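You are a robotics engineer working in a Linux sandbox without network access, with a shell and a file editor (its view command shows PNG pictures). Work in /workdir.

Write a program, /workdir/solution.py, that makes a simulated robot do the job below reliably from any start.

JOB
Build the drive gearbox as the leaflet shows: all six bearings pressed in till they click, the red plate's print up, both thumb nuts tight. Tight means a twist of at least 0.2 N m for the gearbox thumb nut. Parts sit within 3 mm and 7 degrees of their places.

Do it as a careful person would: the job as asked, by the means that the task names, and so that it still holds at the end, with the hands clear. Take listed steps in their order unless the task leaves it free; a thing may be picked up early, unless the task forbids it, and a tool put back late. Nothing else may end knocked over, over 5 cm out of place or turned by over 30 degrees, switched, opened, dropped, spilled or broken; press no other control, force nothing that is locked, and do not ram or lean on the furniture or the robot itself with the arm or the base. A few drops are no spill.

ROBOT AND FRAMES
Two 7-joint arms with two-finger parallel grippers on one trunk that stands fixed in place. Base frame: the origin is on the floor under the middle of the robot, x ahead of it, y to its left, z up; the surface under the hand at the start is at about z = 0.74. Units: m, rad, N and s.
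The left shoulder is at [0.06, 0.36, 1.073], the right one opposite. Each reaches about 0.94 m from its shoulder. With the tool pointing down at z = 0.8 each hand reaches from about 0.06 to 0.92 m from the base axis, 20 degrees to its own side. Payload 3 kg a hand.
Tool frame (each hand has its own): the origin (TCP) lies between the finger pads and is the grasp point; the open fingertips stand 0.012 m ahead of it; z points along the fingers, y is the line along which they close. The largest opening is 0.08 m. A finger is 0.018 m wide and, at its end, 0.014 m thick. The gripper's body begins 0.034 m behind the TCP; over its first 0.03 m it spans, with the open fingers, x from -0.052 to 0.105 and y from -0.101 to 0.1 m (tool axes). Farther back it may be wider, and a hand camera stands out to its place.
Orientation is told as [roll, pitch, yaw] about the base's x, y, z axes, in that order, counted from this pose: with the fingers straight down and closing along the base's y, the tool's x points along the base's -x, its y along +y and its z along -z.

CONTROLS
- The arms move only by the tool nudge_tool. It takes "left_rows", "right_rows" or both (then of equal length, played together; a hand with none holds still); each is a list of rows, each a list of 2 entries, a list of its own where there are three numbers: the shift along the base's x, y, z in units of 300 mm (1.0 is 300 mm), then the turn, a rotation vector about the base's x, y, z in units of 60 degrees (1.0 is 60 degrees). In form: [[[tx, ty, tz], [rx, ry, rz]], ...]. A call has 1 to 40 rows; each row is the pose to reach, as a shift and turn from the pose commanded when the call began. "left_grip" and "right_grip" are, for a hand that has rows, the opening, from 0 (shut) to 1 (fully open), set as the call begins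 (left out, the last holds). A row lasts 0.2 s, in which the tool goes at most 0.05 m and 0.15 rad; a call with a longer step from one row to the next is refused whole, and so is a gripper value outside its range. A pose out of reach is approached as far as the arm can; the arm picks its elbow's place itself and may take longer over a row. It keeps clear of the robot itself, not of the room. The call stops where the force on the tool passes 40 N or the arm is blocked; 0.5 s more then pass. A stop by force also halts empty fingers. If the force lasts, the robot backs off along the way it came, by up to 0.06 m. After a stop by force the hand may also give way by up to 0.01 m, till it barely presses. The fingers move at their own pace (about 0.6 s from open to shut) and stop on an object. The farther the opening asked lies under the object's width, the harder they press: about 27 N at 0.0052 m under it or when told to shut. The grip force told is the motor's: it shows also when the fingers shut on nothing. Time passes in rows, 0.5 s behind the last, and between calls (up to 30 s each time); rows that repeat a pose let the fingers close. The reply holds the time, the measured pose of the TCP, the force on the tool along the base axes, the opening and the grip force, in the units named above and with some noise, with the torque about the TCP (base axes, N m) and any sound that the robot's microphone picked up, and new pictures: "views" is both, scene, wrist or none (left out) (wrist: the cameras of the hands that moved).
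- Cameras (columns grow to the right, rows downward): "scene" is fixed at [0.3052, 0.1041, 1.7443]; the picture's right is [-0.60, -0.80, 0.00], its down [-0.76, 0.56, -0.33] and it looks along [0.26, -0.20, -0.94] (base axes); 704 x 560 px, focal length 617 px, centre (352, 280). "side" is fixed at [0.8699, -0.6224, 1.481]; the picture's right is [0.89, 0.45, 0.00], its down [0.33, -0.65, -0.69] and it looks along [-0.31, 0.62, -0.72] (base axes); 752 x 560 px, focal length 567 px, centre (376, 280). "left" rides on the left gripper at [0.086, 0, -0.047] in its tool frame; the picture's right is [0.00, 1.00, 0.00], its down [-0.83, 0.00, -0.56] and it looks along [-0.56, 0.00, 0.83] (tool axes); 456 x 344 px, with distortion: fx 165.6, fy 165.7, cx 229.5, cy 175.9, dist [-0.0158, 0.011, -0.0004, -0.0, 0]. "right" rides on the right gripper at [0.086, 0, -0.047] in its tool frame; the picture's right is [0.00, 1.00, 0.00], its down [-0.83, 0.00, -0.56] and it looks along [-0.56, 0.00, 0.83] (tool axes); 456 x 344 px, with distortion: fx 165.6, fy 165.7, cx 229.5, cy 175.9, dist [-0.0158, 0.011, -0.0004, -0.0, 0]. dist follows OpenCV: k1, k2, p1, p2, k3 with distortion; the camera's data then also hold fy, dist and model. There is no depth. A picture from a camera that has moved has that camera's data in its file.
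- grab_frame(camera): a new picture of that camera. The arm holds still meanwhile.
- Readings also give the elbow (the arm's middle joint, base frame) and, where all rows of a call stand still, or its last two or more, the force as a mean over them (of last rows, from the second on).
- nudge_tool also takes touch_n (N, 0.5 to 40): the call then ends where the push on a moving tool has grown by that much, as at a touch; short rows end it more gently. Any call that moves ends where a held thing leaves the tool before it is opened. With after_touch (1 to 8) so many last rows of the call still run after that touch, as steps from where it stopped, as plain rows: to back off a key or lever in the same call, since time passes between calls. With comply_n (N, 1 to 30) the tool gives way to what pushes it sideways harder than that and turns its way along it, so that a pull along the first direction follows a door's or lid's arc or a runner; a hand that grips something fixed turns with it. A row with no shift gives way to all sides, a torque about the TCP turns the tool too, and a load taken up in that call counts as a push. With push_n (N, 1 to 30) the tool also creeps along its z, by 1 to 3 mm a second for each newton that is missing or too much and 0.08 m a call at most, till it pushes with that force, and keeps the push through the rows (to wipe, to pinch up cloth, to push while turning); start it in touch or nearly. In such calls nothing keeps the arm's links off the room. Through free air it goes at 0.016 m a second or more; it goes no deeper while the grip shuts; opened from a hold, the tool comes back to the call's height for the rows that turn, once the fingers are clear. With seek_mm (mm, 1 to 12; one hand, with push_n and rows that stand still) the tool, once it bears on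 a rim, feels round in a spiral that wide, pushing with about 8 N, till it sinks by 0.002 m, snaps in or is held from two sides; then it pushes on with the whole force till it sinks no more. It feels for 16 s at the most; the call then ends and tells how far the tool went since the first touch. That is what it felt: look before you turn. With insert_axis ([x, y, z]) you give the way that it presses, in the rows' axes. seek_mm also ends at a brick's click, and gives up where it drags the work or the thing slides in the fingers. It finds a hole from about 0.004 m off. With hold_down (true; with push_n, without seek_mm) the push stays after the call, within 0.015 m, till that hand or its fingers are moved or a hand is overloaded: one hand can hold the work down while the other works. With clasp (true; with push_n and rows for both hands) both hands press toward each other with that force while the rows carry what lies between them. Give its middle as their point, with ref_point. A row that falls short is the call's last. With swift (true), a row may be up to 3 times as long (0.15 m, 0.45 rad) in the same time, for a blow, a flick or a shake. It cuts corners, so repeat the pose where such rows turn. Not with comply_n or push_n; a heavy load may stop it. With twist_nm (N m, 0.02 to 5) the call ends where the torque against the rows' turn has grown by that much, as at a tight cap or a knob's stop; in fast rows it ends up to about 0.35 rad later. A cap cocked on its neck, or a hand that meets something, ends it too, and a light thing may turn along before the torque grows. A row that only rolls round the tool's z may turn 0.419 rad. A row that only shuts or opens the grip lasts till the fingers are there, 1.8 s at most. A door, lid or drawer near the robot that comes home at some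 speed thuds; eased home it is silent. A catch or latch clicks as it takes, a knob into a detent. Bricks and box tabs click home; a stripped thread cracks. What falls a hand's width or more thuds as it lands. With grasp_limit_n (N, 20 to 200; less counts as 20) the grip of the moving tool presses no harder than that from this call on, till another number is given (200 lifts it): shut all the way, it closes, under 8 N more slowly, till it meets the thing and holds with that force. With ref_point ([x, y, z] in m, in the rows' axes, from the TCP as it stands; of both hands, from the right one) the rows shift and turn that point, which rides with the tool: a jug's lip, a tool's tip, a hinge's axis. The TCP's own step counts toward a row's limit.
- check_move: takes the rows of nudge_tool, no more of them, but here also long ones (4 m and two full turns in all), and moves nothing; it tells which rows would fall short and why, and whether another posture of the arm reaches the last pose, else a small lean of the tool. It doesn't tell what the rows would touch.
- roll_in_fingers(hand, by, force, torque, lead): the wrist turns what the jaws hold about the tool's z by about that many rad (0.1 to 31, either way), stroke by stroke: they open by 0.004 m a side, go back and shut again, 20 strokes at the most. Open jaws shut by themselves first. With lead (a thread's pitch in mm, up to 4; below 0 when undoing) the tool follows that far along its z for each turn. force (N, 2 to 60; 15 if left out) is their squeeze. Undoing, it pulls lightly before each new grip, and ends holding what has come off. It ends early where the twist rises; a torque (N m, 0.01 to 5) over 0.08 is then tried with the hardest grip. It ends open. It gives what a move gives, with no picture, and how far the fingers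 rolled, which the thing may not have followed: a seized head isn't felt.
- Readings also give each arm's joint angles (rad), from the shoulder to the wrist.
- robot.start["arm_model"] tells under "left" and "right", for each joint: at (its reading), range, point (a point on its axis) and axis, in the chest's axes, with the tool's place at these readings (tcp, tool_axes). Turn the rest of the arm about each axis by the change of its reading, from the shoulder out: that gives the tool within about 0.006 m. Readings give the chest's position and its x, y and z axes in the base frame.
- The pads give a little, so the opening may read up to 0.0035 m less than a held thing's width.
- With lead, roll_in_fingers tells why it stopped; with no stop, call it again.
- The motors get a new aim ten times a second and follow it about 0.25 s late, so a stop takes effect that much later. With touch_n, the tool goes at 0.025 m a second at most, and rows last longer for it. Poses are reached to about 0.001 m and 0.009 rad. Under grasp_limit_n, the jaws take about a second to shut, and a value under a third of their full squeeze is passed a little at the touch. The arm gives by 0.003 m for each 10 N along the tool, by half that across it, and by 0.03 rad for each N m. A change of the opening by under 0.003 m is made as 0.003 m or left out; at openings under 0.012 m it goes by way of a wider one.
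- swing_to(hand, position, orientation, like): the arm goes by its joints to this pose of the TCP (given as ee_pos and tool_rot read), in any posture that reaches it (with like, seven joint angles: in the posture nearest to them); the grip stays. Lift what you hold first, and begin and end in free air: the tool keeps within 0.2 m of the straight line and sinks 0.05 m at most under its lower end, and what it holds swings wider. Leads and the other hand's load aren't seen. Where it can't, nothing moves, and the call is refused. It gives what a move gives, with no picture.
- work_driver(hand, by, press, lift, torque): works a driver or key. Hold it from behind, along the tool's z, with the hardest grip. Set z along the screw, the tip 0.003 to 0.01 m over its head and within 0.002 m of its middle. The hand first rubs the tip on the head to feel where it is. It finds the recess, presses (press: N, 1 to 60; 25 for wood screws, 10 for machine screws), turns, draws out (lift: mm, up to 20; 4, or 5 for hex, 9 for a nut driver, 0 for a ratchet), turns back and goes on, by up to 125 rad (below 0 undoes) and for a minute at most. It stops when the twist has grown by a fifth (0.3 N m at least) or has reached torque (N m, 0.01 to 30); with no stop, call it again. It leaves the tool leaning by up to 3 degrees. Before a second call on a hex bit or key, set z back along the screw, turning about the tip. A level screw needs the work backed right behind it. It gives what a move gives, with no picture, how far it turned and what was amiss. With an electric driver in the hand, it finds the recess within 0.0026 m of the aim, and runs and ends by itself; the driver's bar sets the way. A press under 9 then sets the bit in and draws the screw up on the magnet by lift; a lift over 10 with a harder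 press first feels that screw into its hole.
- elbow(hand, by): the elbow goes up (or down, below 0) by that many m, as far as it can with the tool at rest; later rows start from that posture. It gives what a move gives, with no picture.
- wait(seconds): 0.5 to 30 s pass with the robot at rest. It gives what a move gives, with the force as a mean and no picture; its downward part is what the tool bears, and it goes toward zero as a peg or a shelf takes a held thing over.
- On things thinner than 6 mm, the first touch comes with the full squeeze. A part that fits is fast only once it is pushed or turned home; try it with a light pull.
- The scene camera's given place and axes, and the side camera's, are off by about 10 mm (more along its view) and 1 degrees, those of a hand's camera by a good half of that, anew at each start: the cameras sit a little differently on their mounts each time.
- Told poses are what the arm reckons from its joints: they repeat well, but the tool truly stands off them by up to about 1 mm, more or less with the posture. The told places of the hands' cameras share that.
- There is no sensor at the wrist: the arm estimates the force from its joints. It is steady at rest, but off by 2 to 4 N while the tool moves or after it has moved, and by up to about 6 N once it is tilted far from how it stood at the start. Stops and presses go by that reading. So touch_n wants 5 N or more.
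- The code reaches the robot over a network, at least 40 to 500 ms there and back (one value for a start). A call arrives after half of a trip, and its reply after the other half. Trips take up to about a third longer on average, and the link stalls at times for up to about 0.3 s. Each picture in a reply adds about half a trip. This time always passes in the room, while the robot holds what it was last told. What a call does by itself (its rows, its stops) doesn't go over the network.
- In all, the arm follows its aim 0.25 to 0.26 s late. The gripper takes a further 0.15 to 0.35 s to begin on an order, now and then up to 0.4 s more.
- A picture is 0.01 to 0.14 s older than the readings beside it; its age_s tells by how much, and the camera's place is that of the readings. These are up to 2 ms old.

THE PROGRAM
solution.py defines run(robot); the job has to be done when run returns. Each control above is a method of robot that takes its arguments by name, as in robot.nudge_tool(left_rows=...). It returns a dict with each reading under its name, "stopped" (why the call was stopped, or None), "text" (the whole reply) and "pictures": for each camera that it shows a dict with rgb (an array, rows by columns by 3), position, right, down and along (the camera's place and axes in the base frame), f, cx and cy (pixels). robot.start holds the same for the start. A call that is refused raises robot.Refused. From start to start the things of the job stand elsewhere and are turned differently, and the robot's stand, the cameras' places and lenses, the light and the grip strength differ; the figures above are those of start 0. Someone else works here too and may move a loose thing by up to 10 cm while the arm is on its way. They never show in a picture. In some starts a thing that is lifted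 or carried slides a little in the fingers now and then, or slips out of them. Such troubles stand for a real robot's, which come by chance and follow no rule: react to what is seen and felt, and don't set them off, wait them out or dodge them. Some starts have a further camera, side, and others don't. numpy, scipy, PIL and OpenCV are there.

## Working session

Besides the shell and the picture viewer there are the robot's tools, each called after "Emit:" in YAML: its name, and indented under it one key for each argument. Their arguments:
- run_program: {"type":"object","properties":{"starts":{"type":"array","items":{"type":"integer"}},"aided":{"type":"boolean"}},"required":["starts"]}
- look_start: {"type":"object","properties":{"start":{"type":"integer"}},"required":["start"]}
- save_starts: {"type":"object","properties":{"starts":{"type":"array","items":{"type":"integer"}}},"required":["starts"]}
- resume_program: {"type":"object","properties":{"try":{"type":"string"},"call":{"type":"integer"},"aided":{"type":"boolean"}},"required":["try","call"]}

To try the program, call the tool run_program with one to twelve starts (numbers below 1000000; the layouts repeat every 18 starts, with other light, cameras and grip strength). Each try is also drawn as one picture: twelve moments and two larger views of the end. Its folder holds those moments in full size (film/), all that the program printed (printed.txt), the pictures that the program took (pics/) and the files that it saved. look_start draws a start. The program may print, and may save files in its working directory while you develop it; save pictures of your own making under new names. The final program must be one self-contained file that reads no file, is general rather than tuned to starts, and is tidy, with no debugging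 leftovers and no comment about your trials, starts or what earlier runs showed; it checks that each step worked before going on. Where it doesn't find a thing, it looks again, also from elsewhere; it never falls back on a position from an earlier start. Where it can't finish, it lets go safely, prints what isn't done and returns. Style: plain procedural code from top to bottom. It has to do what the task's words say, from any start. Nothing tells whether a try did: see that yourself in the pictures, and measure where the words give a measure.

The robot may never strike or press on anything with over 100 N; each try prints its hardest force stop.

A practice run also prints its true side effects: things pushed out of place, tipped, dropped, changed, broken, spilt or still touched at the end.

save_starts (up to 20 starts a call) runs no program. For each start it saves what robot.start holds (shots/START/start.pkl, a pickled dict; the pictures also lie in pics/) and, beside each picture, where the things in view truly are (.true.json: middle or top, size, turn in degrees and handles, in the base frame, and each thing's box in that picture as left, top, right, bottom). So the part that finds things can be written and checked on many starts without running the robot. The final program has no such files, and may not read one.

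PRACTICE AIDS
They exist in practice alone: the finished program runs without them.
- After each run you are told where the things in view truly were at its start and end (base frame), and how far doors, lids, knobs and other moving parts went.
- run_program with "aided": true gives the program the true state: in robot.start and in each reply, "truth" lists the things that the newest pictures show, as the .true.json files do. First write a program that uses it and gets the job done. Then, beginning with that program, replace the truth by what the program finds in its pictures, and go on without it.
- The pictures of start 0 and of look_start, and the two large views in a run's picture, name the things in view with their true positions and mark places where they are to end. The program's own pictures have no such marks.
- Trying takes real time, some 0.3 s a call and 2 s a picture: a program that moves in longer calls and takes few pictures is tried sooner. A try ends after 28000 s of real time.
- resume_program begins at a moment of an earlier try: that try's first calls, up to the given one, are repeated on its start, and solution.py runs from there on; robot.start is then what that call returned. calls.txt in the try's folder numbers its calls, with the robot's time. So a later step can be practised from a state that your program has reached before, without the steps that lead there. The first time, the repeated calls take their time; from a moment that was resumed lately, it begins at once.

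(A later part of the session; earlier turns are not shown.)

```bash
cd /workdir; cat src/a_head.py src/c_motion.py
```

```text
"""Builds the drive gearbox of the leaflet with two arms, the scene camera and the hand cameras."""
from itertools import product
from types import SimpleNamespace

import cv2
import numpy as np
from scipy import ndimage
from scipy.optimize import least_squares
from scipy.sparse import csr_matrix
from scipy.sparse.csgraph import dijkstra
from scipy.spatial import cKDTree
from scipy.spatial.transform import Rotation

MM = 0.001
TABLE = 0.74
RACK, STAND = 0.747, 0.754   # the heights at which the long shaft and the plate are laid out


# ---------------------------------------------------------------- the kit
# A shape is an array of upright rounded boxes, one a row: x, y, half length and half width of
# the straight sides, corner radius, bottom, top. A row without height is a line on a face.

def disc(radius, bottom, top=None, x=0.0, y=0.0):
    return [x, y, 0, 0, radius, bottom, bottom if top is None else top]


def shape(*rows):
    return np.array(rows, float).reshape(-1, 7) * MM


def ring_part(colour, radius, height, bore, width, hold=14.7):
    return SimpleNamespace(colour=colour, radius=radius * MM, height=height * MM, bore=bore * MM,
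                           width=width * MM, hold=hold * MM,
                           shape=shape(disc(radius, 0, height), disc(bore, height)))


def shaft_part(height, hold):
    return SimpleNamespace(colour='grey', radius=7.3 * MM, height=height * MM, bore=0.0,
                           width=12.7 * MM, hold=hold * MM,
                           shape=shape(disc(4.75, 0, 10.5), disc(6.8, 10.5, 36), disc(4.75, 36, height - 0.6),
                                       disc(4.2, height)))


# width: between the fingers; hold: height of the TCP over the part's foot when it is gripped
KIT = {
    'bearing': ring_part('grey', 15.7, 9, 4.85, 30.3, hold=14.5),
    'short shaft': shaft_part(48, hold=37),
    'long shaft': shaft_part(66, hold=40),
    'small black gear': ring_part('dark', 12.5, 12, 6.85, 23.3),
    'large black gear': ring_part('dark', 27.5, 12, 6.85, 54.3),
    'small bronze gear': ring_part('bronze', 15, 12, 6.85, 28.6),
    'large bronze gear': ring_part('bronze', 25, 12, 6.85, 49.2),
    'spacer': ring_part('light', 10.5, 13.5, 6.85, 19.6),
    'standoff': ring_part('blue', 7.8, 29.4, 3.15, 15.0, hold=28),
    'nut': ring_part('green', 12.6, 13, 3.15, 24.4, hold=17.5),
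}
KIT['bearing'].shape = shape(disc(14.25, 0, 7), disc(15.7, 7, 9), disc(11.7, 9), disc(9.2, 9), disc(4.85, 9))

# The frames of the base and of the plate lie in the middle hole, with x toward OUT.
SPOTS = {'IN': (-40.5, 0), 'MID': (0, 0), 'OUT': (40.5, 0), 'IN stud': (-75.8, -14), 'OUT stud': (82.2, 14)}
HOLES, STUDS = ('IN', 'MID', 'OUT'), ('IN stud', 'OUT stud')
KIT['base'] = SimpleNamespace(
    colour='dark', height=14 * MM,
    shape=shape([2.3, 0, 91, 30, 6, 6, 14], *[disc(14.35, 14, None, *SPOTS[s]) for s in HOLES],
                *[disc(2.6, 14, 63.3, *SPOTS[s]) for s in STUDS]))
KIT['plate'] = SimpleNamespace(
    colour='red', height=6 * MM, width=16.8 * MM, hold=13.9 * MM,
    shape=shape([3.2, 0, 88, 23, 6, 0, 6], *[disc(14.2, 6, None, *SPOTS[s]) for s in HOLES],
                *[disc(2.85, 6, None, *SPOTS[s]) for s in STUDS]))


def step(kind, spot, entry, release, seat):
    """Heights of the part's foot: where it first meets its place, is let go, and ends."""
    return SimpleNamespace(kind=kind, spot=spot, at=np.array([*SPOTS[spot], 0]) * MM,
                           entry=entry * MM, release=release * MM, seat=seat * MM)


LEAFLET = [
    *[step('bearing', spot, 14, 12, 7.5) for spot in HOLES],
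    step('short shaft', 'IN', 16.5, 6, 6),
    step('short shaft', 'MID', 16.5, 6, 6),
    step('long shaft', 'OUT', 16.5, 6, 6),
    step('small black gear', 'IN', 54, 16.5, 16.5),
    step('large black gear', 'MID', 54, 16.5, 16.5),
    step('spacer', 'OUT', 72, 29, 16.5),
    step('spacer', 'IN', 54, 28.5, 28.5),
    step('small bronze gear', 'MID', 54, 28.5, 28.5),
    step('large bronze gear', 'OUT', 72, 30, 30),
    *[step('standoff', spot, 63.3, 14, 14) for spot in STUDS],
    step('plate', 'MID', 63.3, 56, 43.4),
    step('bearing', 'IN', 54, 48, 43),
    step('bearing', 'MID', 54, 48, 43),
    step('bearing', 'OUT', 72, 48, 43),
    *[step('nut', spot, 63.3, 56.5, 49.4) for spot in STUDS],
]
SHOULDER = 42 * MM   # where the hexagon of a seated shaft ends
ONE_WAY_UP = ('bearing', 'long shaft', 'plate')


# ---------------------------------------------------------------- geometry
# A pose is x, y, z of the foot, and yaw.

def about_z(angle):
    return Rotation.from_euler('z', angle).as_matrix()


def about_y(angle):
    return Rotation.from_euler('y', angle).as_matrix()


def wrapped(angle):
    return (angle + np.pi) % (2 * np.pi) - np.pi


def placed(points, pose):
    return np.asarray(points) @ about_z(pose[3]).T + pose[:3]


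def outside(row, x, y):
    """How far x, y lie outside the footprint of one row of a shape."""
    return np.hypot(np.maximum(abs(x - row[0]) - row[2], 0), np.maximum(abs(y - row[1]) - row[3], 0)) - row[4]


def rim(row):
    """Points round the footprint of one row of a shape, and their outward normals."""
    x, y, half_x, half_y, radius = row[:5]
    count = 4 * int(np.clip(radius / MM, 3, 12))
    angle = (np.arange(count) + 0.5) * 2 * np.pi / count
    normals = np.c_[np.cos(angle), np.sin(angle)]
    points = np.sign(normals) * [half_x, half_y] + radius * normals
    for normal in np.array([[1, 0], [-1, 0], [0, 1], [0, -1]]):
        along = abs(normal[::-1]) * [half_x, half_y]
        side = np.linspace(-along, along, int(along.sum() / MM)) + normal * [half_x + radius, half_y + radius]
        points, normals = np.vstack([points, side]), np.vstack([normals, np.tile(normal, (len(side), 1))])
    return points + [x, y], normals


def covers(solids, pose, points, margin):
    """Which points lie over or near the footprint of the solids at this pose."""
    x, y, _ = np.moveaxis((np.asarray(points) - pose[:3]) @ about_z(pose[3]), -1, 0)
    return np.min([outside(row, x, y) for row in solids], axis=0) < margin


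def shifted(solids, by):
    return solids + [by[0], by[1], 0, 0, 0, by[2], by[2]]


def tops(solids):
    """Points all over the tops of the solids."""
    points = []
    for row in solids[solids[:, 6] > solids[:, 5]]:
        reach = row[2:4] + row[4]
        x, y = np.mgrid[-reach[0]:reach[0]:4 * MM, -reach[1]:reach[1]:4 * MM].reshape(2, -1) + row[:2, None]
        xy = np.vstack([np.c_[x, y][outside(row, x, y) < 0], rim(row)[0]])
        points.append(np.c_[xy, np.full(len(xy), row[6])])
    return np.vstack(points)


def hidden(points, eye, solids):
    """Which points the solids hide from the eye."""
    result = np.zeros(len(points), bool)
    for row in solids[solids[:, 6] > solids[:, 5]]:
        low = np.maximum(points[:, 2] + 0.5 * MM, row[5])
        heights = np.linspace(low, row[6], 4 + int((row[6] - row[5]) / (2 * MM)))
        share = (heights - points[:, 2]) / (eye[2] - points[:, 2])
        x, y = (points[:, k] + share * (eye[k] - points[:, k]) for k in (0, 1))
        result |= (low < row[6]) & (outside(row, x, y) < -0.5 * MM).any(axis=0)
    return result


def contours(solids, eye):
    """Points on the edges of the solids that face the eye, and the edges' directions."""
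    points, tangents = [], []
    for row in solids:
        xy, normals = rim(row)
        along = np.c_[-normals[:, 1], normals[:, 0], np.zeros(len(xy))]
        points.append(np.c_[xy, np.full(len(xy), row[6])])
        tangents.append(along)
        if row[6] == row[5]:
            continue
        facing = np.sum((eye[:2] - xy) * normals, axis=1) > 0
        points.append(np.c_[xy, np.full(len(xy), row[5])][facing][::2])
        tangents.append(along[facing][::2])
        toward = eye[:2] - row[:2]
        if row[2] == 0 and np.hypot(*toward) > 2 * row[4]:
            heights = np.arange(row[5] + MM, row[6], 1.5 * MM)
            for side in (-1, 1):
                angle = np.arctan2(toward[1], toward[0]) + side * np.arccos(row[4] / np.hypot(*toward))
                foot = row[:2] + row[4] * np.array([np.cos(angle), np.sin(angle)])
                points.append(np.c_[np.tile(foot, (len(heights), 1)), heights])
                tangents.append(np.tile([0, 0, 1.0], (len(heights), 1)))
    return np.vstack(points), np.vstack(tangents)



# ---------------------------------------------------------------- moving
# A tool pose is x, y, z, yaw (not wrapped), pitch and roll. A positive pitch lifts the camera.

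SIDES = {'left': 1, 'right': -1}
FAST, CARRY, NEAR, SLOW = 0.24, 0.16, 0.04, 0.0075   # m/s
HEADROOM = 12 * MM            # under a part that is carried
TIPS = 12.4 * MM              # from the TCP to the fingertips
WRIST_TURN = (-3.2, 1.6)      # the part of the last joint's range in which the arm keeps its posture
# Boxes round the hand, in the tool's axes: least and greatest x, least and greatest |y|, front z.
# The y of the fingers counts from the pad.
FINGER = np.array([[-9, 9, 0, 14.5, 12.4], [-10, 10, 0, 17, -4], [-10, 10, 0, 21, -10], [-11, 11, 0, 27, -19]]) * MM
PALM = np.array([[-20, 20, -101, 101, -30.5], [-52, 105, -23, 23, -45], [-33, 33, -101, 101, -45],
                 [-60, 60, -60, 60, -100]]) * MM


class Setback(Exception):
    """Something went otherwise than planned, and the step has to be begun anew."""


def tool(position, yaw, pitch=0.0):
    return np.array([*position[:3], yaw, pitch, 0.0])


def at_height(pose, z):
    return np.array([*pose[:2], z, *pose[3:]])


def turn_of(pose):
    return Rotation.from_euler('xyz', pose[:2:-1])


def tool_axes(pose):
    return turn_of(pose).as_matrix() * [-1, 1, -1]


def shoulder_of(hand):
    return np.array([0.06, 0.36 * SIDES[hand], 1.073])


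def yaws_at(hand, position, count=19):
    """The yaws that the hand can take at this place, from the least to the greatest."""
    x, y = position[:2] - shoulder_of(hand)[:2]
    return np.sort(np.arctan2(y, x) + SIDES[hand] * np.linspace(*WRIST_TURN, count))


def spare_reach(hand, pose):
    """How much farther the arm could stretch at this pose; below zero it is out of reach."""
    axis = tool_axes(pose)[:, 2]
    flange = pose[:3] - 0.207 * axis - shoulder_of(hand)
    along = flange @ axis
    stretch = np.hypot(along, np.linalg.norm(flange - along * axis) - 0.088)
    fold = np.hypot(*flange[:2]) - 0.28
    return min(0.712 - stretch, 3 * fold, SIDES[hand] * pose[1] + 0.34)


def lowest_height(pitch):
    """The least height of the TCP at which the hand keeps off the table."""
    finger, palm = ((boxes[:, 4:] * np.cos(pitch) - boxes[:, :2] * np.sin(pitch)).max() for boxes in (FINGER, PALM))
    return TABLE + max(finger + 1.5 * MM, palm + 3 * MM)


def clearance(points, pose, opening):
    """The least distance from the hand to the points, which are the tops of things."""
    near = points[np.hypot(*(points[:, :2] - pose[:2]).T) < 0.17 + 0.12 * abs(pose[4])]
    if abs(pose[4]) > 0.1:   # a leaning hand can also meet the sides of things
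        near = np.vstack([near[near[:, 2] - drop > TABLE] - [0, 0, drop] for drop in np.arange(0, 0.06, 0.008)])
    x, y, z = ((near - pose[:3]) @ tool_axes(pose)).T
    boxes = np.vstack([FINGER + [0, 0, opening / 2, opening / 2, 0], PALM])[:, :, None]
    gaps = np.array([np.maximum(boxes[:, 0] - x, x - boxes[:, 1]),
                     np.maximum(boxes[:, 2] - abs(y), abs(y) - boxes[:, 3]), z - boxes[:, 4]])
    return (np.linalg.norm(np.maximum(gaps, 0), axis=0) + np.minimum(gaps.max(axis=0), 0)).min(initial=0.1)


def note(job, reply):
    job.read.update(reply)
    job.heard += str(reply.get('heard', ''))


def where(job, hand):
    """The measured pose of the tool."""
    roll, pitch, yaw = job.read[hand + '_tool_rot']
    near = job.aim[hand][3]
    return np.array([*job.read[hand + '_ee_pos'], near + wrapped(yaw - near), pitch, roll])


def move(job, hand, *legs, opening=None, turn_rate=0.7, rest=0, **options):
    """Takes the tool along legs of (pose, speed). Returns whether a touch or a twist ended it."""
    poses = [job.aim[hand]]
    for goal, speed in legs:
        change = goal - poses[-1]
        seconds = max(np.linalg.norm(change[:3]) / speed, np.linalg.norm(change[3:]) / turn_rate)
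        poses += list(np.linspace(poses[-1], goal, 2 + int(seconds / 0.2))[1:])
    poses = poses[1:] + poses[-1:] * max(rest, not legs)
    if opening is not None:
        options[hand + '_grip'] = min(opening / 0.08, 1)
    for first in range(0, len(poses), 40):
        start, some = job.aim[hand], poses[first:first + 40]
        rows = [[((pose - start)[:3] / 0.3).tolist(),
                 ((turn_of(pose) * turn_of(start).inv()).as_rotvec() / (np.pi / 3)).tolist()] for pose in some]
        reply = job.robot.nudge_tool(**{hand + '_rows': rows}, **options)
        note(job, reply)
        short = 'out of reach' in reply['text'] and np.linalg.norm(where(job, hand)[:3] - some[-1][:3]) > 8 * MM
        if not reply['stopped'] and not short:
            job.aim[hand] = some[-1]
            continue
        job.aim[hand] = (start + some[-1]) / 2
        job.aim[hand] = where(job, hand)
        if short or 'left the tool' in reply['stopped'] or not options.keys() & {'touch_n', 'seek_mm'}:
            raise Setback(reply['stopped'] or 'the arm fell short')
        if 'touch_n' in options:
            job.aim[hand] = at_height(start, job.aim[hand][2])
        return True
    return False


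def settle(job, hand, goal, within, speed=NEAR):
    """Goes to a pose and takes out what the joints' friction leaves."""
    move(job, hand, (goal, speed), rest=1)
    for _ in range(3):
        error = goal - where(job, hand)
        if np.hypot(*error[:2]) < within:
            return
        move(job, hand, (job.aim[hand] + error * [0.6, 0.6, 0.5, 0.6, 0, 0], NEAR))


def feel_down(job, hand, z):
    """Sinks slowly to z or till something bears the tool; returns the height that it reached."""
    move(job, hand, (at_height(job.aim[hand], z), SLOW), touch_n=7)
    return where(job, hand)[2]


def set_fingers(job, hand, opening):
    """Opens or shuts the fingers, and returns the width at which they stand."""
    move(job, hand, opening=opening, rest=2)
    return job.read[hand + '_grip_width']


def rise(job, z=0.84):
    move(job, job.busy, (at_height(job.aim[job.busy], max(job.aim[job.busy][2], z)), CARRY / 2))


def park(job):
    """Takes the hand that is at work out of the way and out of the scene camera's view."""
    hand = job.busy
    if hand:
        here = job.aim[hand]
        rest = tool([0.3, 0.53 * SIDES[hand], 1.0], 0)
        if here[2] < 0.97:
            inward = np.r_[(shoulder_of(hand) - here[:3])[:2] * (spare_reach(hand, here) < 0.06) / 15, 0, 0, 0, 0]
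            move(job, hand, (at_height(here, max(here[2], 0.85)), CARRY / 2), (at_height(here + inward, 0.98), FAST))
        try:
            note(job, job.robot.swing_to(hand=hand, position=rest[:3].tolist(), orientation=[0, 0, 0],
                                         like=[-0.6, -0.6, 0, 2.6, 0, 1.1, -0.6]))
            job.aim[hand] = rest
            job.aim[hand] = where(job, hand)
        except job.robot.Refused:
            move(job, hand, (rest, FAST))
        job.busy = None


def held_points(job, pose):
    """Points all over the held part when the tool is at this pose."""
    return placed(job.held.body @ about_y(pose[4] - job.held.pitch).T, pose)


def lifted(job, pose, points, opening, margin):
    """The pose, raised till the hand and what it holds are clear of the points."""
    pose = at_height(pose, max(pose[2], lowest_height(pose[4]) + margin))
    if job.held:
        body = held_points(job, pose)
        near = points[np.hypot(*(points[:, :2] - pose[:2]).T) < 0.14]
        under = cKDTree(body[:, :2]).query(near[:, :2], distance_upper_bound=1.5 * margin)[0] < 1
        pose[2] += max(near[under, 2].max(initial=TABLE + 6 * MM) + HEADROOM - body[:, 2].min(), 0)
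    while clearance(points, pose, opening) < margin:
        pose[2] += 3 * MM
    return pose


def route(job, hand, start, goal, points):
    """The corners of a way on which the held part keeps over the bare table where it can."""
    grid = np.mgrid[0.28:0.93:0.01, -0.55:0.56:0.01].reshape(2, -1).T
    gaps = cKDTree(points[:, :2]).query(grid)[0] - np.hypot(*job.held.body[:, :2].T).max()
    distance = np.hypot(*(grid - shoulder_of(hand)[:2]).T)
    tolls = 1 + 5 * ramp(gaps, 0.025, 0.005) + 100 * ((distance > 0.77) | (distance < 0.3))
    nodes = cKDTree(grid)
    one, other = nodes.query_pairs(0.023, output_type='ndarray').T
    costs = np.hypot(*(grid[one] - grid[other]).T) * (tolls[one] + tolls[other])
    first, last = nodes.query([start[:2], goal[:2]])[1]
    _, following = dijkstra(csr_matrix((costs, (one, other)), shape=(len(grid),) * 2), False, last, True)
    way = [first]
    while way[-1] != last:
        way.append(following[way[-1]])
    return cv2.approxPolyDP(grid[way].astype(np.float32), 0.008, False)[1:-1, 0]


def travel(job, hand, goal, opening=None, margin=10 * MM):
    """Goes to a pose over everything that stands between, and no higher than that takes."""
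    if job.busy != hand:
        park(job)
    job.busy = hand
    points, start = obstacles(job), job.aim[hand]
    width = max(opening or 0, job.read[hand + '_grip_width'])
    roundabout = job.held and job.held.kind != 'plate' and not start[4:].round(1).any() and margin >= 10 * MM
    corners = np.array([start[:2], *(route(job, hand, start, goal, points) if roundabout else []), goal[:2]])
    lengths = np.r_[0, np.cumsum(np.hypot(*np.diff(corners, axis=0).T) + 1e-6)]
    count = 2 + int(max(lengths[-1] / (1.5 * margin), np.linalg.norm((goal - start)[3:]) / 0.2))
    path = np.linspace(start, goal, count)
    path[:, :2] = np.array([np.interp(np.linspace(0, lengths[-1], count), lengths, side) for side in corners.T]).T
    path[:, 2] = np.minimum(path[:, 2], goal[2] if job.held else np.inf)
    heights = np.array([lifted(job, pose, points, width, margin)[2] for pose in path])
    heights = ndimage.maximum_filter1d(heights, 3 if job.held else 1)
    peak = heights.argmax()
    path[:, 2] = np.r_[np.maximum.accumulate(heights[:peak]), np.maximum.accumulate(heights[peak:][::-1])[::-1]]
    speed = CARRY if job.held else FAST
    legs = [(path[0], speed / 2)] if path[0, 2] > start[2] + MM else []
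    bends = np.r_[abs(np.diff(path[:, :3], 2, axis=0)).max(axis=1, initial=0) > MM, True]
    legs += [(pose, speed) for pose in path[1:][bends]] + [(goal, speed / 2)]
    move(job, hand, *legs, opening=opening)


def hand_view(job, hand):
    """What the hand's camera sees once the arm is at rest, and which pixels the hand itself covers."""
    move(job, hand)
    view = as_view(job.robot.grab_frame(camera=hand)['pictures'][hand], job.errors[hand])
    view.hand = hand_mask(view, where(job, hand), job.read[hand + '_grip_width'])
    return view


def hand_mask(view, pose, opening):
    jaw = opening / 2 / MM
    side = np.array([[9, jaw + 15, 12.4], [10, jaw + 22, -10], [11, jaw + 28, -19], [20, jaw + 40, -30.5],
                     [20, 101, -30.5], [20, 101, -45]]) * MM
    outline = project(view, pose[:3] + np.vstack([side, side[::-1] * [1, -1, 1]]) @ tool_axes(pose).T)
    covered = cv2.fillPoly(np.zeros(view.picture['rgb'].shape[:2], np.uint8), [outline.round().astype(np.int32)], 1)
    return cv2.dilate(covered, np.ones((9, 9)))


def held_pose(job, pose):
    """The pose of the held part when the tool is at this pose."""
    return np.r_[placed(job.held.offset[:3], pose), pose[3] + job.held.offset[3]]


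def tool_for(offset, pose, pitch):
    """The tool's pose that puts a part, which lies at this offset from the TCP, at this pose."""
    yaw = pose[3] - offset[3]
    return tool(pose[:3] - about_z(yaw) @ offset[:3], yaw, pitch)
```

```bash
cd /workdir; cat src/f_handle.py src/g_run.py
```

```text
# ---------------------------------------------------------------- handling the parts

FREE_TURNS = 5.6 * 2 * np.pi   # how far a nut runs before it comes near the plate
SEARCH = [(0, 0)] + [(radius * MM * np.cos(angle), radius * MM * np.sin(angle))
                     for radius, first in ((1.0, 0), (1.8, 30)) for angle in np.radians(first + np.array([0, 180, 60, 240, 120, 300]))]


def forget(job, part):
    job.parts = [other for other in job.parts if other is not part]


def look_at(job, grasp):
    """Measures a loose part from above; returns whether the grasp still fits it."""
    part, hand = grasp.part, grasp.hand
    kit = KIT[part.kind]
    travel(job, hand, at_height(grasp.pose, max(0.83, part.pose[2] + kit.height + 0.047)), kit.width + 10 * MM)
    view = hand_view(job, hand)
    if part.kind == 'plate':
        pose, score = find_slab(view, 'plate', part.pose, 0.02)
        pose, contrast = align(view, kit.shape, pose, [6 * MM, 6 * MM, 8 * MM, 0.01])
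        pose[3] = part.pose[3] + wrapped(pose[3] - part.pose[3])
        score, kind = min(score + 0.1, 6 * contrast), 'plate'
    else:
        guesses = {part.kind: part.pose}
        if 'shaft' in part.kind and part.score < SURE:   # from afar the two kinds look alike
            guesses = {'short shaft': at_height(part.pose, TABLE), 'long shaft': at_height(part.pose, RACK)}
        pose, score, kind = max((find_part(view, kind, guess, 0.012) + (kind,) for kind, guess in guesses.items()),
                                key=lambda found: found[1])
    if score < (0.68 if 'shaft' in kind and part.score < SURE else 0.62):
        forget(job, part)
        job.misses.append(part)
        raise Setback(f'no {part.kind} where it was seen')
    fits = kind == part.kind and np.hypot(*(pose - part.pose)[:2]) < 6 * MM and abs(pose[3] - part.pose[3]) < 0.1
    part.kind, part.pose, part.score = kind, pose, SURE
    return fits


def grip_at(job, hand, pose, kind, expected, slack=3 * MM):
    """Sinks the open fingers to the pose and shuts them on a part; returns its width."""
    settle(job, hand, at_height(pose, pose[2] + 3 * MM), MM, NEAR / 2)
    move(job, hand, (at_height(job.aim[hand], job.aim[hand][2] + pose[2] - where(job, hand)[2]), SLOW))
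    width = set_fingers(job, hand, 0)
    if abs(width - expected) > slack:
        set_fingers(job, hand, max(width, expected) + 9 * MM)
        raise Setback(f'the {kind} is not between the fingers')
    return width


def take(job, grasp):
    """Grips the part, which has just been looked at."""
    part, hand = grasp.part, grasp.hand
    kit = KIT[part.kind]
    pose = tool_for(grasp.offset, part.pose, grasp.pose[4])
    forget(job, part)
    job.touched.append((kit.shape, part.pose))
    move(job, hand, (at_height(pose, job.aim[hand][2] - 5 * MM), CARRY),
         (at_height(pose, part.pose[2] + kit.height + TIPS + 8 * MM), CARRY / 2))
    width = grip_at(job, hand, pose, part.kind, kit.width)
    here = where(job, hand)
    offset = np.r_[(part.pose[:3] - here[:3]) @ about_z(here[3]), part.pose[3] - here[3]]
    offset[1] = grasp.offset[1]
    if part.kind == 'plate':   # the web between its holes centres the plate between the fingers
        offset[[0, 3]] = grasp.offset[[0, 3]]
    job.held = SimpleNamespace(kind=part.kind, offset=offset, body=placed(body_of(part.kind), offset),
                               axis=np.array([0, 0, 1]), pitch=pose[4], width=width)


def check_grip(job):
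    if abs(job.read[job.busy + '_grip_width'] - job.held.width) > 3 * MM:
        raise Setback(f'the {job.held.kind} slipped in the fingers')


def let_go(job):
    """Opens the fingers a little, and rises clear."""
    hand, here = job.busy, where(job, job.busy)
    top = held_points(job, here)[:, 2].max()
    move(job, hand, (at_height(job.aim[hand], here[2]), NEAR), opening=job.held.width + 9 * MM, rest=3)
    job.held = None
    move(job, hand, (at_height(job.aim[hand], max(top + TIPS, here[2]) + 6 * MM), NEAR))


def put_down(job, pitch):
    """Lays the held part down on a free place of the table, with the hand at this pitch; returns its pose."""
    hand, points = job.busy, obstacles(job)
    move(job, hand, (lifted(job, job.aim[hand], points, job.held.width, 6 * MM), NEAR))
    pose = free_place(job, pitch)
    over = at_height(pose, pose[2] + 0.022)
    if abs(pitch - job.aim[hand][4]) > 0.1:
        travel(job, hand, lifted(job, tool(over, over[3]), points, job.held.width, 10 * MM))
    travel(job, hand, over, margin=10 * MM if abs(pitch) < 0.7 else 5 * MM)
    feel_down(job, hand, max(pose[2] - 2 * MM, lowest_height(pitch) - MM))
    place = at_height(held_pose(job, where(job, hand)), TABLE)
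    let_go(job)
    return place


def fetch(job, step):
    """Brings a part that can't go straight to its place to where it can."""
    grasp = choose_fetch(job, step)
    if look_at(job, grasp):
        take(job, grasp)
        place = put_down(job, job.held.pitch)
        job.parts.append(SimpleNamespace(kind=step.kind, pose=place, score=SURE))


def stand_off(job, step, yaw):
    """A pose beside the gearbox, with the held part over the table and its place in the camera's sight."""
    hand, points, options = job.busy, obstacles(job), []
    half_width = KIT[step.kind].shape[:, 3:5].sum(axis=1).max()
    for side in (-1, 1):
        aside = about_z(job.base[3]) @ [0, side * (half_width + 0.046) - step.at[1], 0]
        place = np.r_[spot_of(job, step, step.entry + 5 * MM)[:3] + aside, yaw + job.held.offset[3]]
        low = tool_for(job.held.offset, place, 0)
        pose = lifted(job, low, points, job.held.width, 6 * MM)
        behind = -(aside @ about_z(yaw))[0] / np.linalg.norm(aside)
        options.append((np.hypot(*(pose - job.aim[hand])[:2]) + 3 * (pose[2] - low[2]) + max(behind - 0.3, 0)
                        + 20 * max(0.01 - spare_reach(hand, pose), 0), pose))
    return min(options, key=lambda option: option[0])[1]


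def aim_at(job, step):
    """Looks at the gearbox past the held part, and returns the part's pose over its place."""
    hand, held = job.busy, job.held
    view = hand_view(job, hand)
    check_grip(job)
    if 'shaft' not in held.kind and held.kind != 'plate':   # it may have slid down in the fingers
        pose = held_pose(job, where(job, hand))
        seen, contrast = align(view, KIT[held.kind].shape, pose - [0, 0, 2 * MM, 0], [0, 0, 5 * MM, 0])
        if contrast > 0.08 and seen[2] < pose[2] - 1.5 * MM:
            held.offset[2] += seen[2] - pose[2]
            held.body[:, 2] += seen[2] - pose[2]
    if not fit_base(job, view):
        job.base_known = False
        raise Setback('the base is not where it was')
    target = spot_of(job, step, step.entry)
    shaft = next((done for done in job.done if done.spot == step.spot and 'shaft' in done.kind), None)
    if shaft:
        foot = np.r_[placed(shaft.at + [0, 0, shaft.seat], job.base), 0]
        tip, contrast = align(view, KIT[shaft.kind].shape[2:], foot, [1.5 * MM, 1.5 * MM, 0, 0])
        if contrast > 0.1 and np.hypot(*(tip - foot)[:2]) < 2 * MM:
            target[:2] = tip[:2]
    return target


def enter(job, step, target, yaw):
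    """Gets the held part's foot past the rim or the tip at the entry of its place."""
    hand, offset = job.busy, job.held.offset
    twist = wrapped(target[3] - yaw - offset[3]) if step.kind == 'plate' else 0
    target = np.r_[target[:3], yaw + offset[3] + twist]
    pose = tool_for(offset, target, 0)
    depth = min(5.5 * MM, step.entry - step.release + 1.5 * MM)
    within = (0.35 if 'stud' in step.spot or step.kind == 'plate' else 0.6) * MM
    entered = pose[2] - depth + (2.2 * MM if depth > 4 * MM else 5.5 * MM)
    travel(job, hand, at_height(pose, pose[2] + HEADROOM), margin=4 * MM)
    start = feel_down(job, hand, pose[2] + 4 * MM)
    start += 2 * MM * (start > pose[2] + 5.5 * MM)
    for shift in SEARCH if step.kind in ('bearing', 'plate') else SEARCH[:2]:
        settle(job, hand, at_height(pose, start) + np.r_[about_z(pose[3])[:2, :2] @ shift, 0, 0, 0, 0], within, NEAR / 2)
        z = feel_down(job, hand, pose[2] - depth)
        if z > entered and step.kind not in ('bearing', 'plate'):
            move(job, hand, push_n=6, seek_mm=4, rest=2)
            job.aim[hand] = where(job, hand)
            z = job.aim[hand][2]
        check_grip(job)
        if z < entered:
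            return True
        start = z + 2 * MM
        move(job, hand, (at_height(job.aim[hand], start), NEAR / 2))
    return False


def slide_home(job, step):
    """Lowers the entered part to where it is let go, turning it where a hexagon holds it up."""
    hand = job.busy
    lift = TABLE - job.held.offset[2]
    bottom = step.release - (1.5 * MM if step.release == step.seat else 0)
    yaw = job.aim[hand][3]
    for attempt in range(20):
        foot = feel_down(job, hand, lift + bottom) - lift
        check_grip(job)
        on_shoulder = is_hexagonal(step.kind) and foot > SHOULDER - 4 * MM
        if foot < step.release + 2.5 * MM or (attempt > 2 and not on_shoulder):
            break
        pose = tool([*job.aim[hand][:2], lift + foot - 2.5 * MM], yaw)
        if attempt < 3:
            turn = np.array([0, 0, 0, SWEEP if on_shoulder else 0.05, 0, 0])
            move(job, hand, *[(pose + way * turn, SLOW) for way in (0, 1, -1)], turn_rate=0.4)
            move(job, hand, (pose, SLOW))
        else:
            # The shaft turns along, so the gear is lifted off it for each small turn.
            pose = at_height(job.aim[hand], lift + foot + 2 * MM)
            move(job, hand, (pose, NEAR / 2), (tool(pose, yaw + SWEEP * (attempt - 11) / 8), NEAR))
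    return foot < max(step.release + 3 * MM, min(step.entry, SHOULDER if is_hexagonal(step.kind) else 1) - 4 * MM)


def press_bearing(job, step):
    """Presses the bearing that lies in its hole till it clicks."""
    hand = job.busy
    top = TABLE + step.seat + KIT['bearing'].height + TIPS
    pose = tool(spot_of(job, step, top - TABLE), job.aim[hand][3])
    move(job, hand, (at_height(pose, max(job.aim[hand][2], top + 12 * MM)), NEAR))
    set_fingers(job, hand, 0 if step.seat < 0.02 else 14 * MM)
    settle(job, hand, at_height(pose, top + 9 * MM), MM)
    z = feel_down(job, hand, top - 2 * MM)
    for depth in (10, 12.5, 15, 17, 19):
        if 'snap' in job.heard or z > top + 4 * MM or job.read[hand + '_contact_force'][2] > 35:
            break
        move(job, hand, (at_height(job.aim[hand], where(job, hand)[2] - depth * MM), SLOW), rest=2, touch_n=40)
    move(job, hand, (at_height(job.aim[hand], z + 5 * MM), NEAR / 2))
    if 'snap' not in job.heard:
        job.unheard += z < top + 2 * MM
        if job.unheard < 3:
            raise Setback(f'the bearing at {step.spot} did not click')
        print(f'Not sure: the bearing at {step.spot} is down, but no click was heard.')


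def tighten(job, step):
    """Turns the nut down its stud stroke by stroke, and on till the fingers slip round it."""
    hand, width = job.busy, KIT['nut'].width
    axis, points = at_height(job.aim[hand], TABLE + step.seat + 19 * MM), obstacles(job)
    yaws = yaws_at(hand, axis, 49)
    nearest = abs(yaws - axis[3]).argmin()
    runs, _ = ndimage.label([k == nearest or clearance(points, tool(axis, yaw), width + 8 * MM) > MM
                             for k, yaw in enumerate(yaws)])
    least, greatest = yaws[runs == runs[nearest]][[0, -1]]
    idle, loaded = [], []

    def turn(by, speed):
        pose = job.aim[hand] - [0, 0, 2 * MM * (job.turned < 2 * np.pi), 0, 0, 0]
        move(job, hand, (pose, NEAR / 2), (pose - [0, 0, 0, by, 0, 0], NEAR), turn_rate=speed)
        if abs(job.read[hand + '_grip_width'] - width) > 3 * MM:
            raise Setback('the nut is not between the fingers')
        job.turned += by
        return job.read[hand + '_wrist_torque'][2]

    def regrip(yaw):
        move(job, hand, (where(job, hand), NEAR), opening=width + 8 * MM, rest=2)
        idle.append(job.read[hand + '_wrist_torque'][2])
        move(job, hand, (tool(axis, job.aim[hand][3]), NEAR), (tool(axis, yaw), NEAR), turn_rate=2.0)
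        move(job, hand, opening=0)

    while job.turned < FREE_TURNS - 0.01 or not idle:
        idle.append(turn(np.clip(job.aim[hand][3] - least, 0, max(FREE_TURNS - job.turned, 0)), 2.0))
        regrip(greatest)
    for stroke in range(24):
        loaded += [turn(min(0.45, (greatest - least) / 2), 0.5) for _ in range(2)]
        if stroke > 6 and np.mean(loaded[-8:]) - np.mean(idle) > 0.11:
            break
        regrip(max(greatest - np.pi / 2 * (stroke % 2 == 0), min(least + 0.9, greatest)))
    else:
        raise Setback(f'the nut at {step.spot} does not get tight')
    move(job, hand, (where(job, hand), NEAR), opening=width + 8 * MM, rest=2)
    move(job, hand, (at_height(job.aim[hand], axis[2] + 12 * MM), NEAR))


def is_seated(job, step):
    """Looks whether the part that was let go over its seat has sunk down to it."""
    rise(job, TABLE + step.entry + 0.047)
    view = hand_view(job, job.busy)
    others = shifted(built_solids(job), -step.at - [0, 0, step.seat])
    seat = spot_of(job, step, step.seat)
    pose, contrast = align(view, KIT[step.kind].shape, seat + [0, 0, 3 * MM, 0], [0, 0, 8 * MM, 0], others)
    return contrast > 0.03 and abs(pose[2] - seat[2]) < (2 if step.kind == 'plate' else 4.5) * MM


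def finish(job, step):
    """Makes fast the part that sits in its place, and counts the step as done."""
    if step.kind == 'bearing':
        press_bearing(job, step)
    if step.kind == 'nut':
        tighten(job, step)
    job.done.append(step)
    job.setbacks = job.unheard = 0
    rise(job)


def install(job, step):
    """Takes a part for this step of the leaflet and puts it in its place."""
    choice = choose(job, step)
    if not choice:
        return fetch(job, step)
    grasp, yaw = choice
    if not look_at(job, grasp):
        return
    take(job, grasp)
    job.heard, job.turned = '', 0.0
    for _ in range(2):
        travel(job, grasp.hand, stand_off(job, step, yaw))
        if enter(job, step, aim_at(job, step), yaw):
            break
    else:
        raise Setback(f'the {step.kind} does not go on at {step.spot}')
    if not slide_home(job, step):
        raise Setback(f'the {step.kind} does not slide home at {step.spot}')
    if step.kind == 'nut':
        job.held = None
    else:
        let_go(job)
    if step.release > step.seat + 10 * MM and not is_seated(job, step):
        raise Setback(f'the {step.kind} is not seen on its seat')
    finish(job, step)


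# ---------------------------------------------------------------- the job

def recover(job):
    """After a setback: lays down what the hand still holds, and takes the hand up."""
    if job.held and job.read[job.busy + '_grip_width'] < 3 * MM:
        job.held = None
    if job.held:
        put_down(job, np.clip(job.held.pitch, -0.4, 0.65))
    if job.busy:
        rise(job, 0.86)


def advance(job):
    """Does the next thing that is due."""
    missing = [step.kind for step in LEAFLET[len(job.done):] if lacking(job, step.kind) > 0]
    doubtful = [part for part in job.parts if part.score < 0.75]
    if not job.surveyed:
        survey(job)
    elif not job.errors['scene'].any():
        get_bearings(job)
    elif not job.base_known:
        find_base(job)
    elif doubtful:
        ways = [grasp for hand in job.calibrated for grasp in grasps(job, doubtful[0], hand)]
        doubtful[0].score = 0.75
        if ways:
            look_at(job, min(ways, key=lambda grasp: grasp.cost))
    elif missing:
        search(job, missing[0])
    else:
        install(job, LEAFLET[len(job.done)])


def run(robot):
    job = SimpleNamespace(
        robot=robot, read=dict(robot.start), heard='', aim={hand: np.zeros(6) for hand in SIDES}, busy=None, held=None,
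        scenes=[], errors={'scene': np.zeros(6)}, calibrated=[], landmarks=[], surveyed=False, base=None,
        base_known=False, parts=[], touched=[], misses=[], done=[], turned=0.0, unheard=0, setbacks=0,
        random=np.random.default_rng(0))
    for hand in SIDES:
        job.aim[hand] = where(job, hand)
    for hand in SIDES:
        job.busy = hand
        park(job)
    tries, upset = [0] * len(LEAFLET), False
    while len(job.done) < len(LEAFLET) and tries[len(job.done)] < 50 and job.setbacks < 25:
        tries[len(job.done)] += 1
        try:
            if upset:
                recover(job)
            upset = False
            advance(job)
        except (Setback, robot.Refused) as setback:
            print(f'Step {len(job.done) + 1}: {setback}.')
            upset, job.setbacks = True, job.setbacks + 1
    for _ in range(3):
        try:
            recover(job)
            park(job)
        except (Setback, robot.Refused) as setback:
            print(f'While clearing the hands: {setback}.')
    for step in LEAFLET[len(job.done):]:
        print(f'Not done: {step.kind} at {step.spot}.')
```

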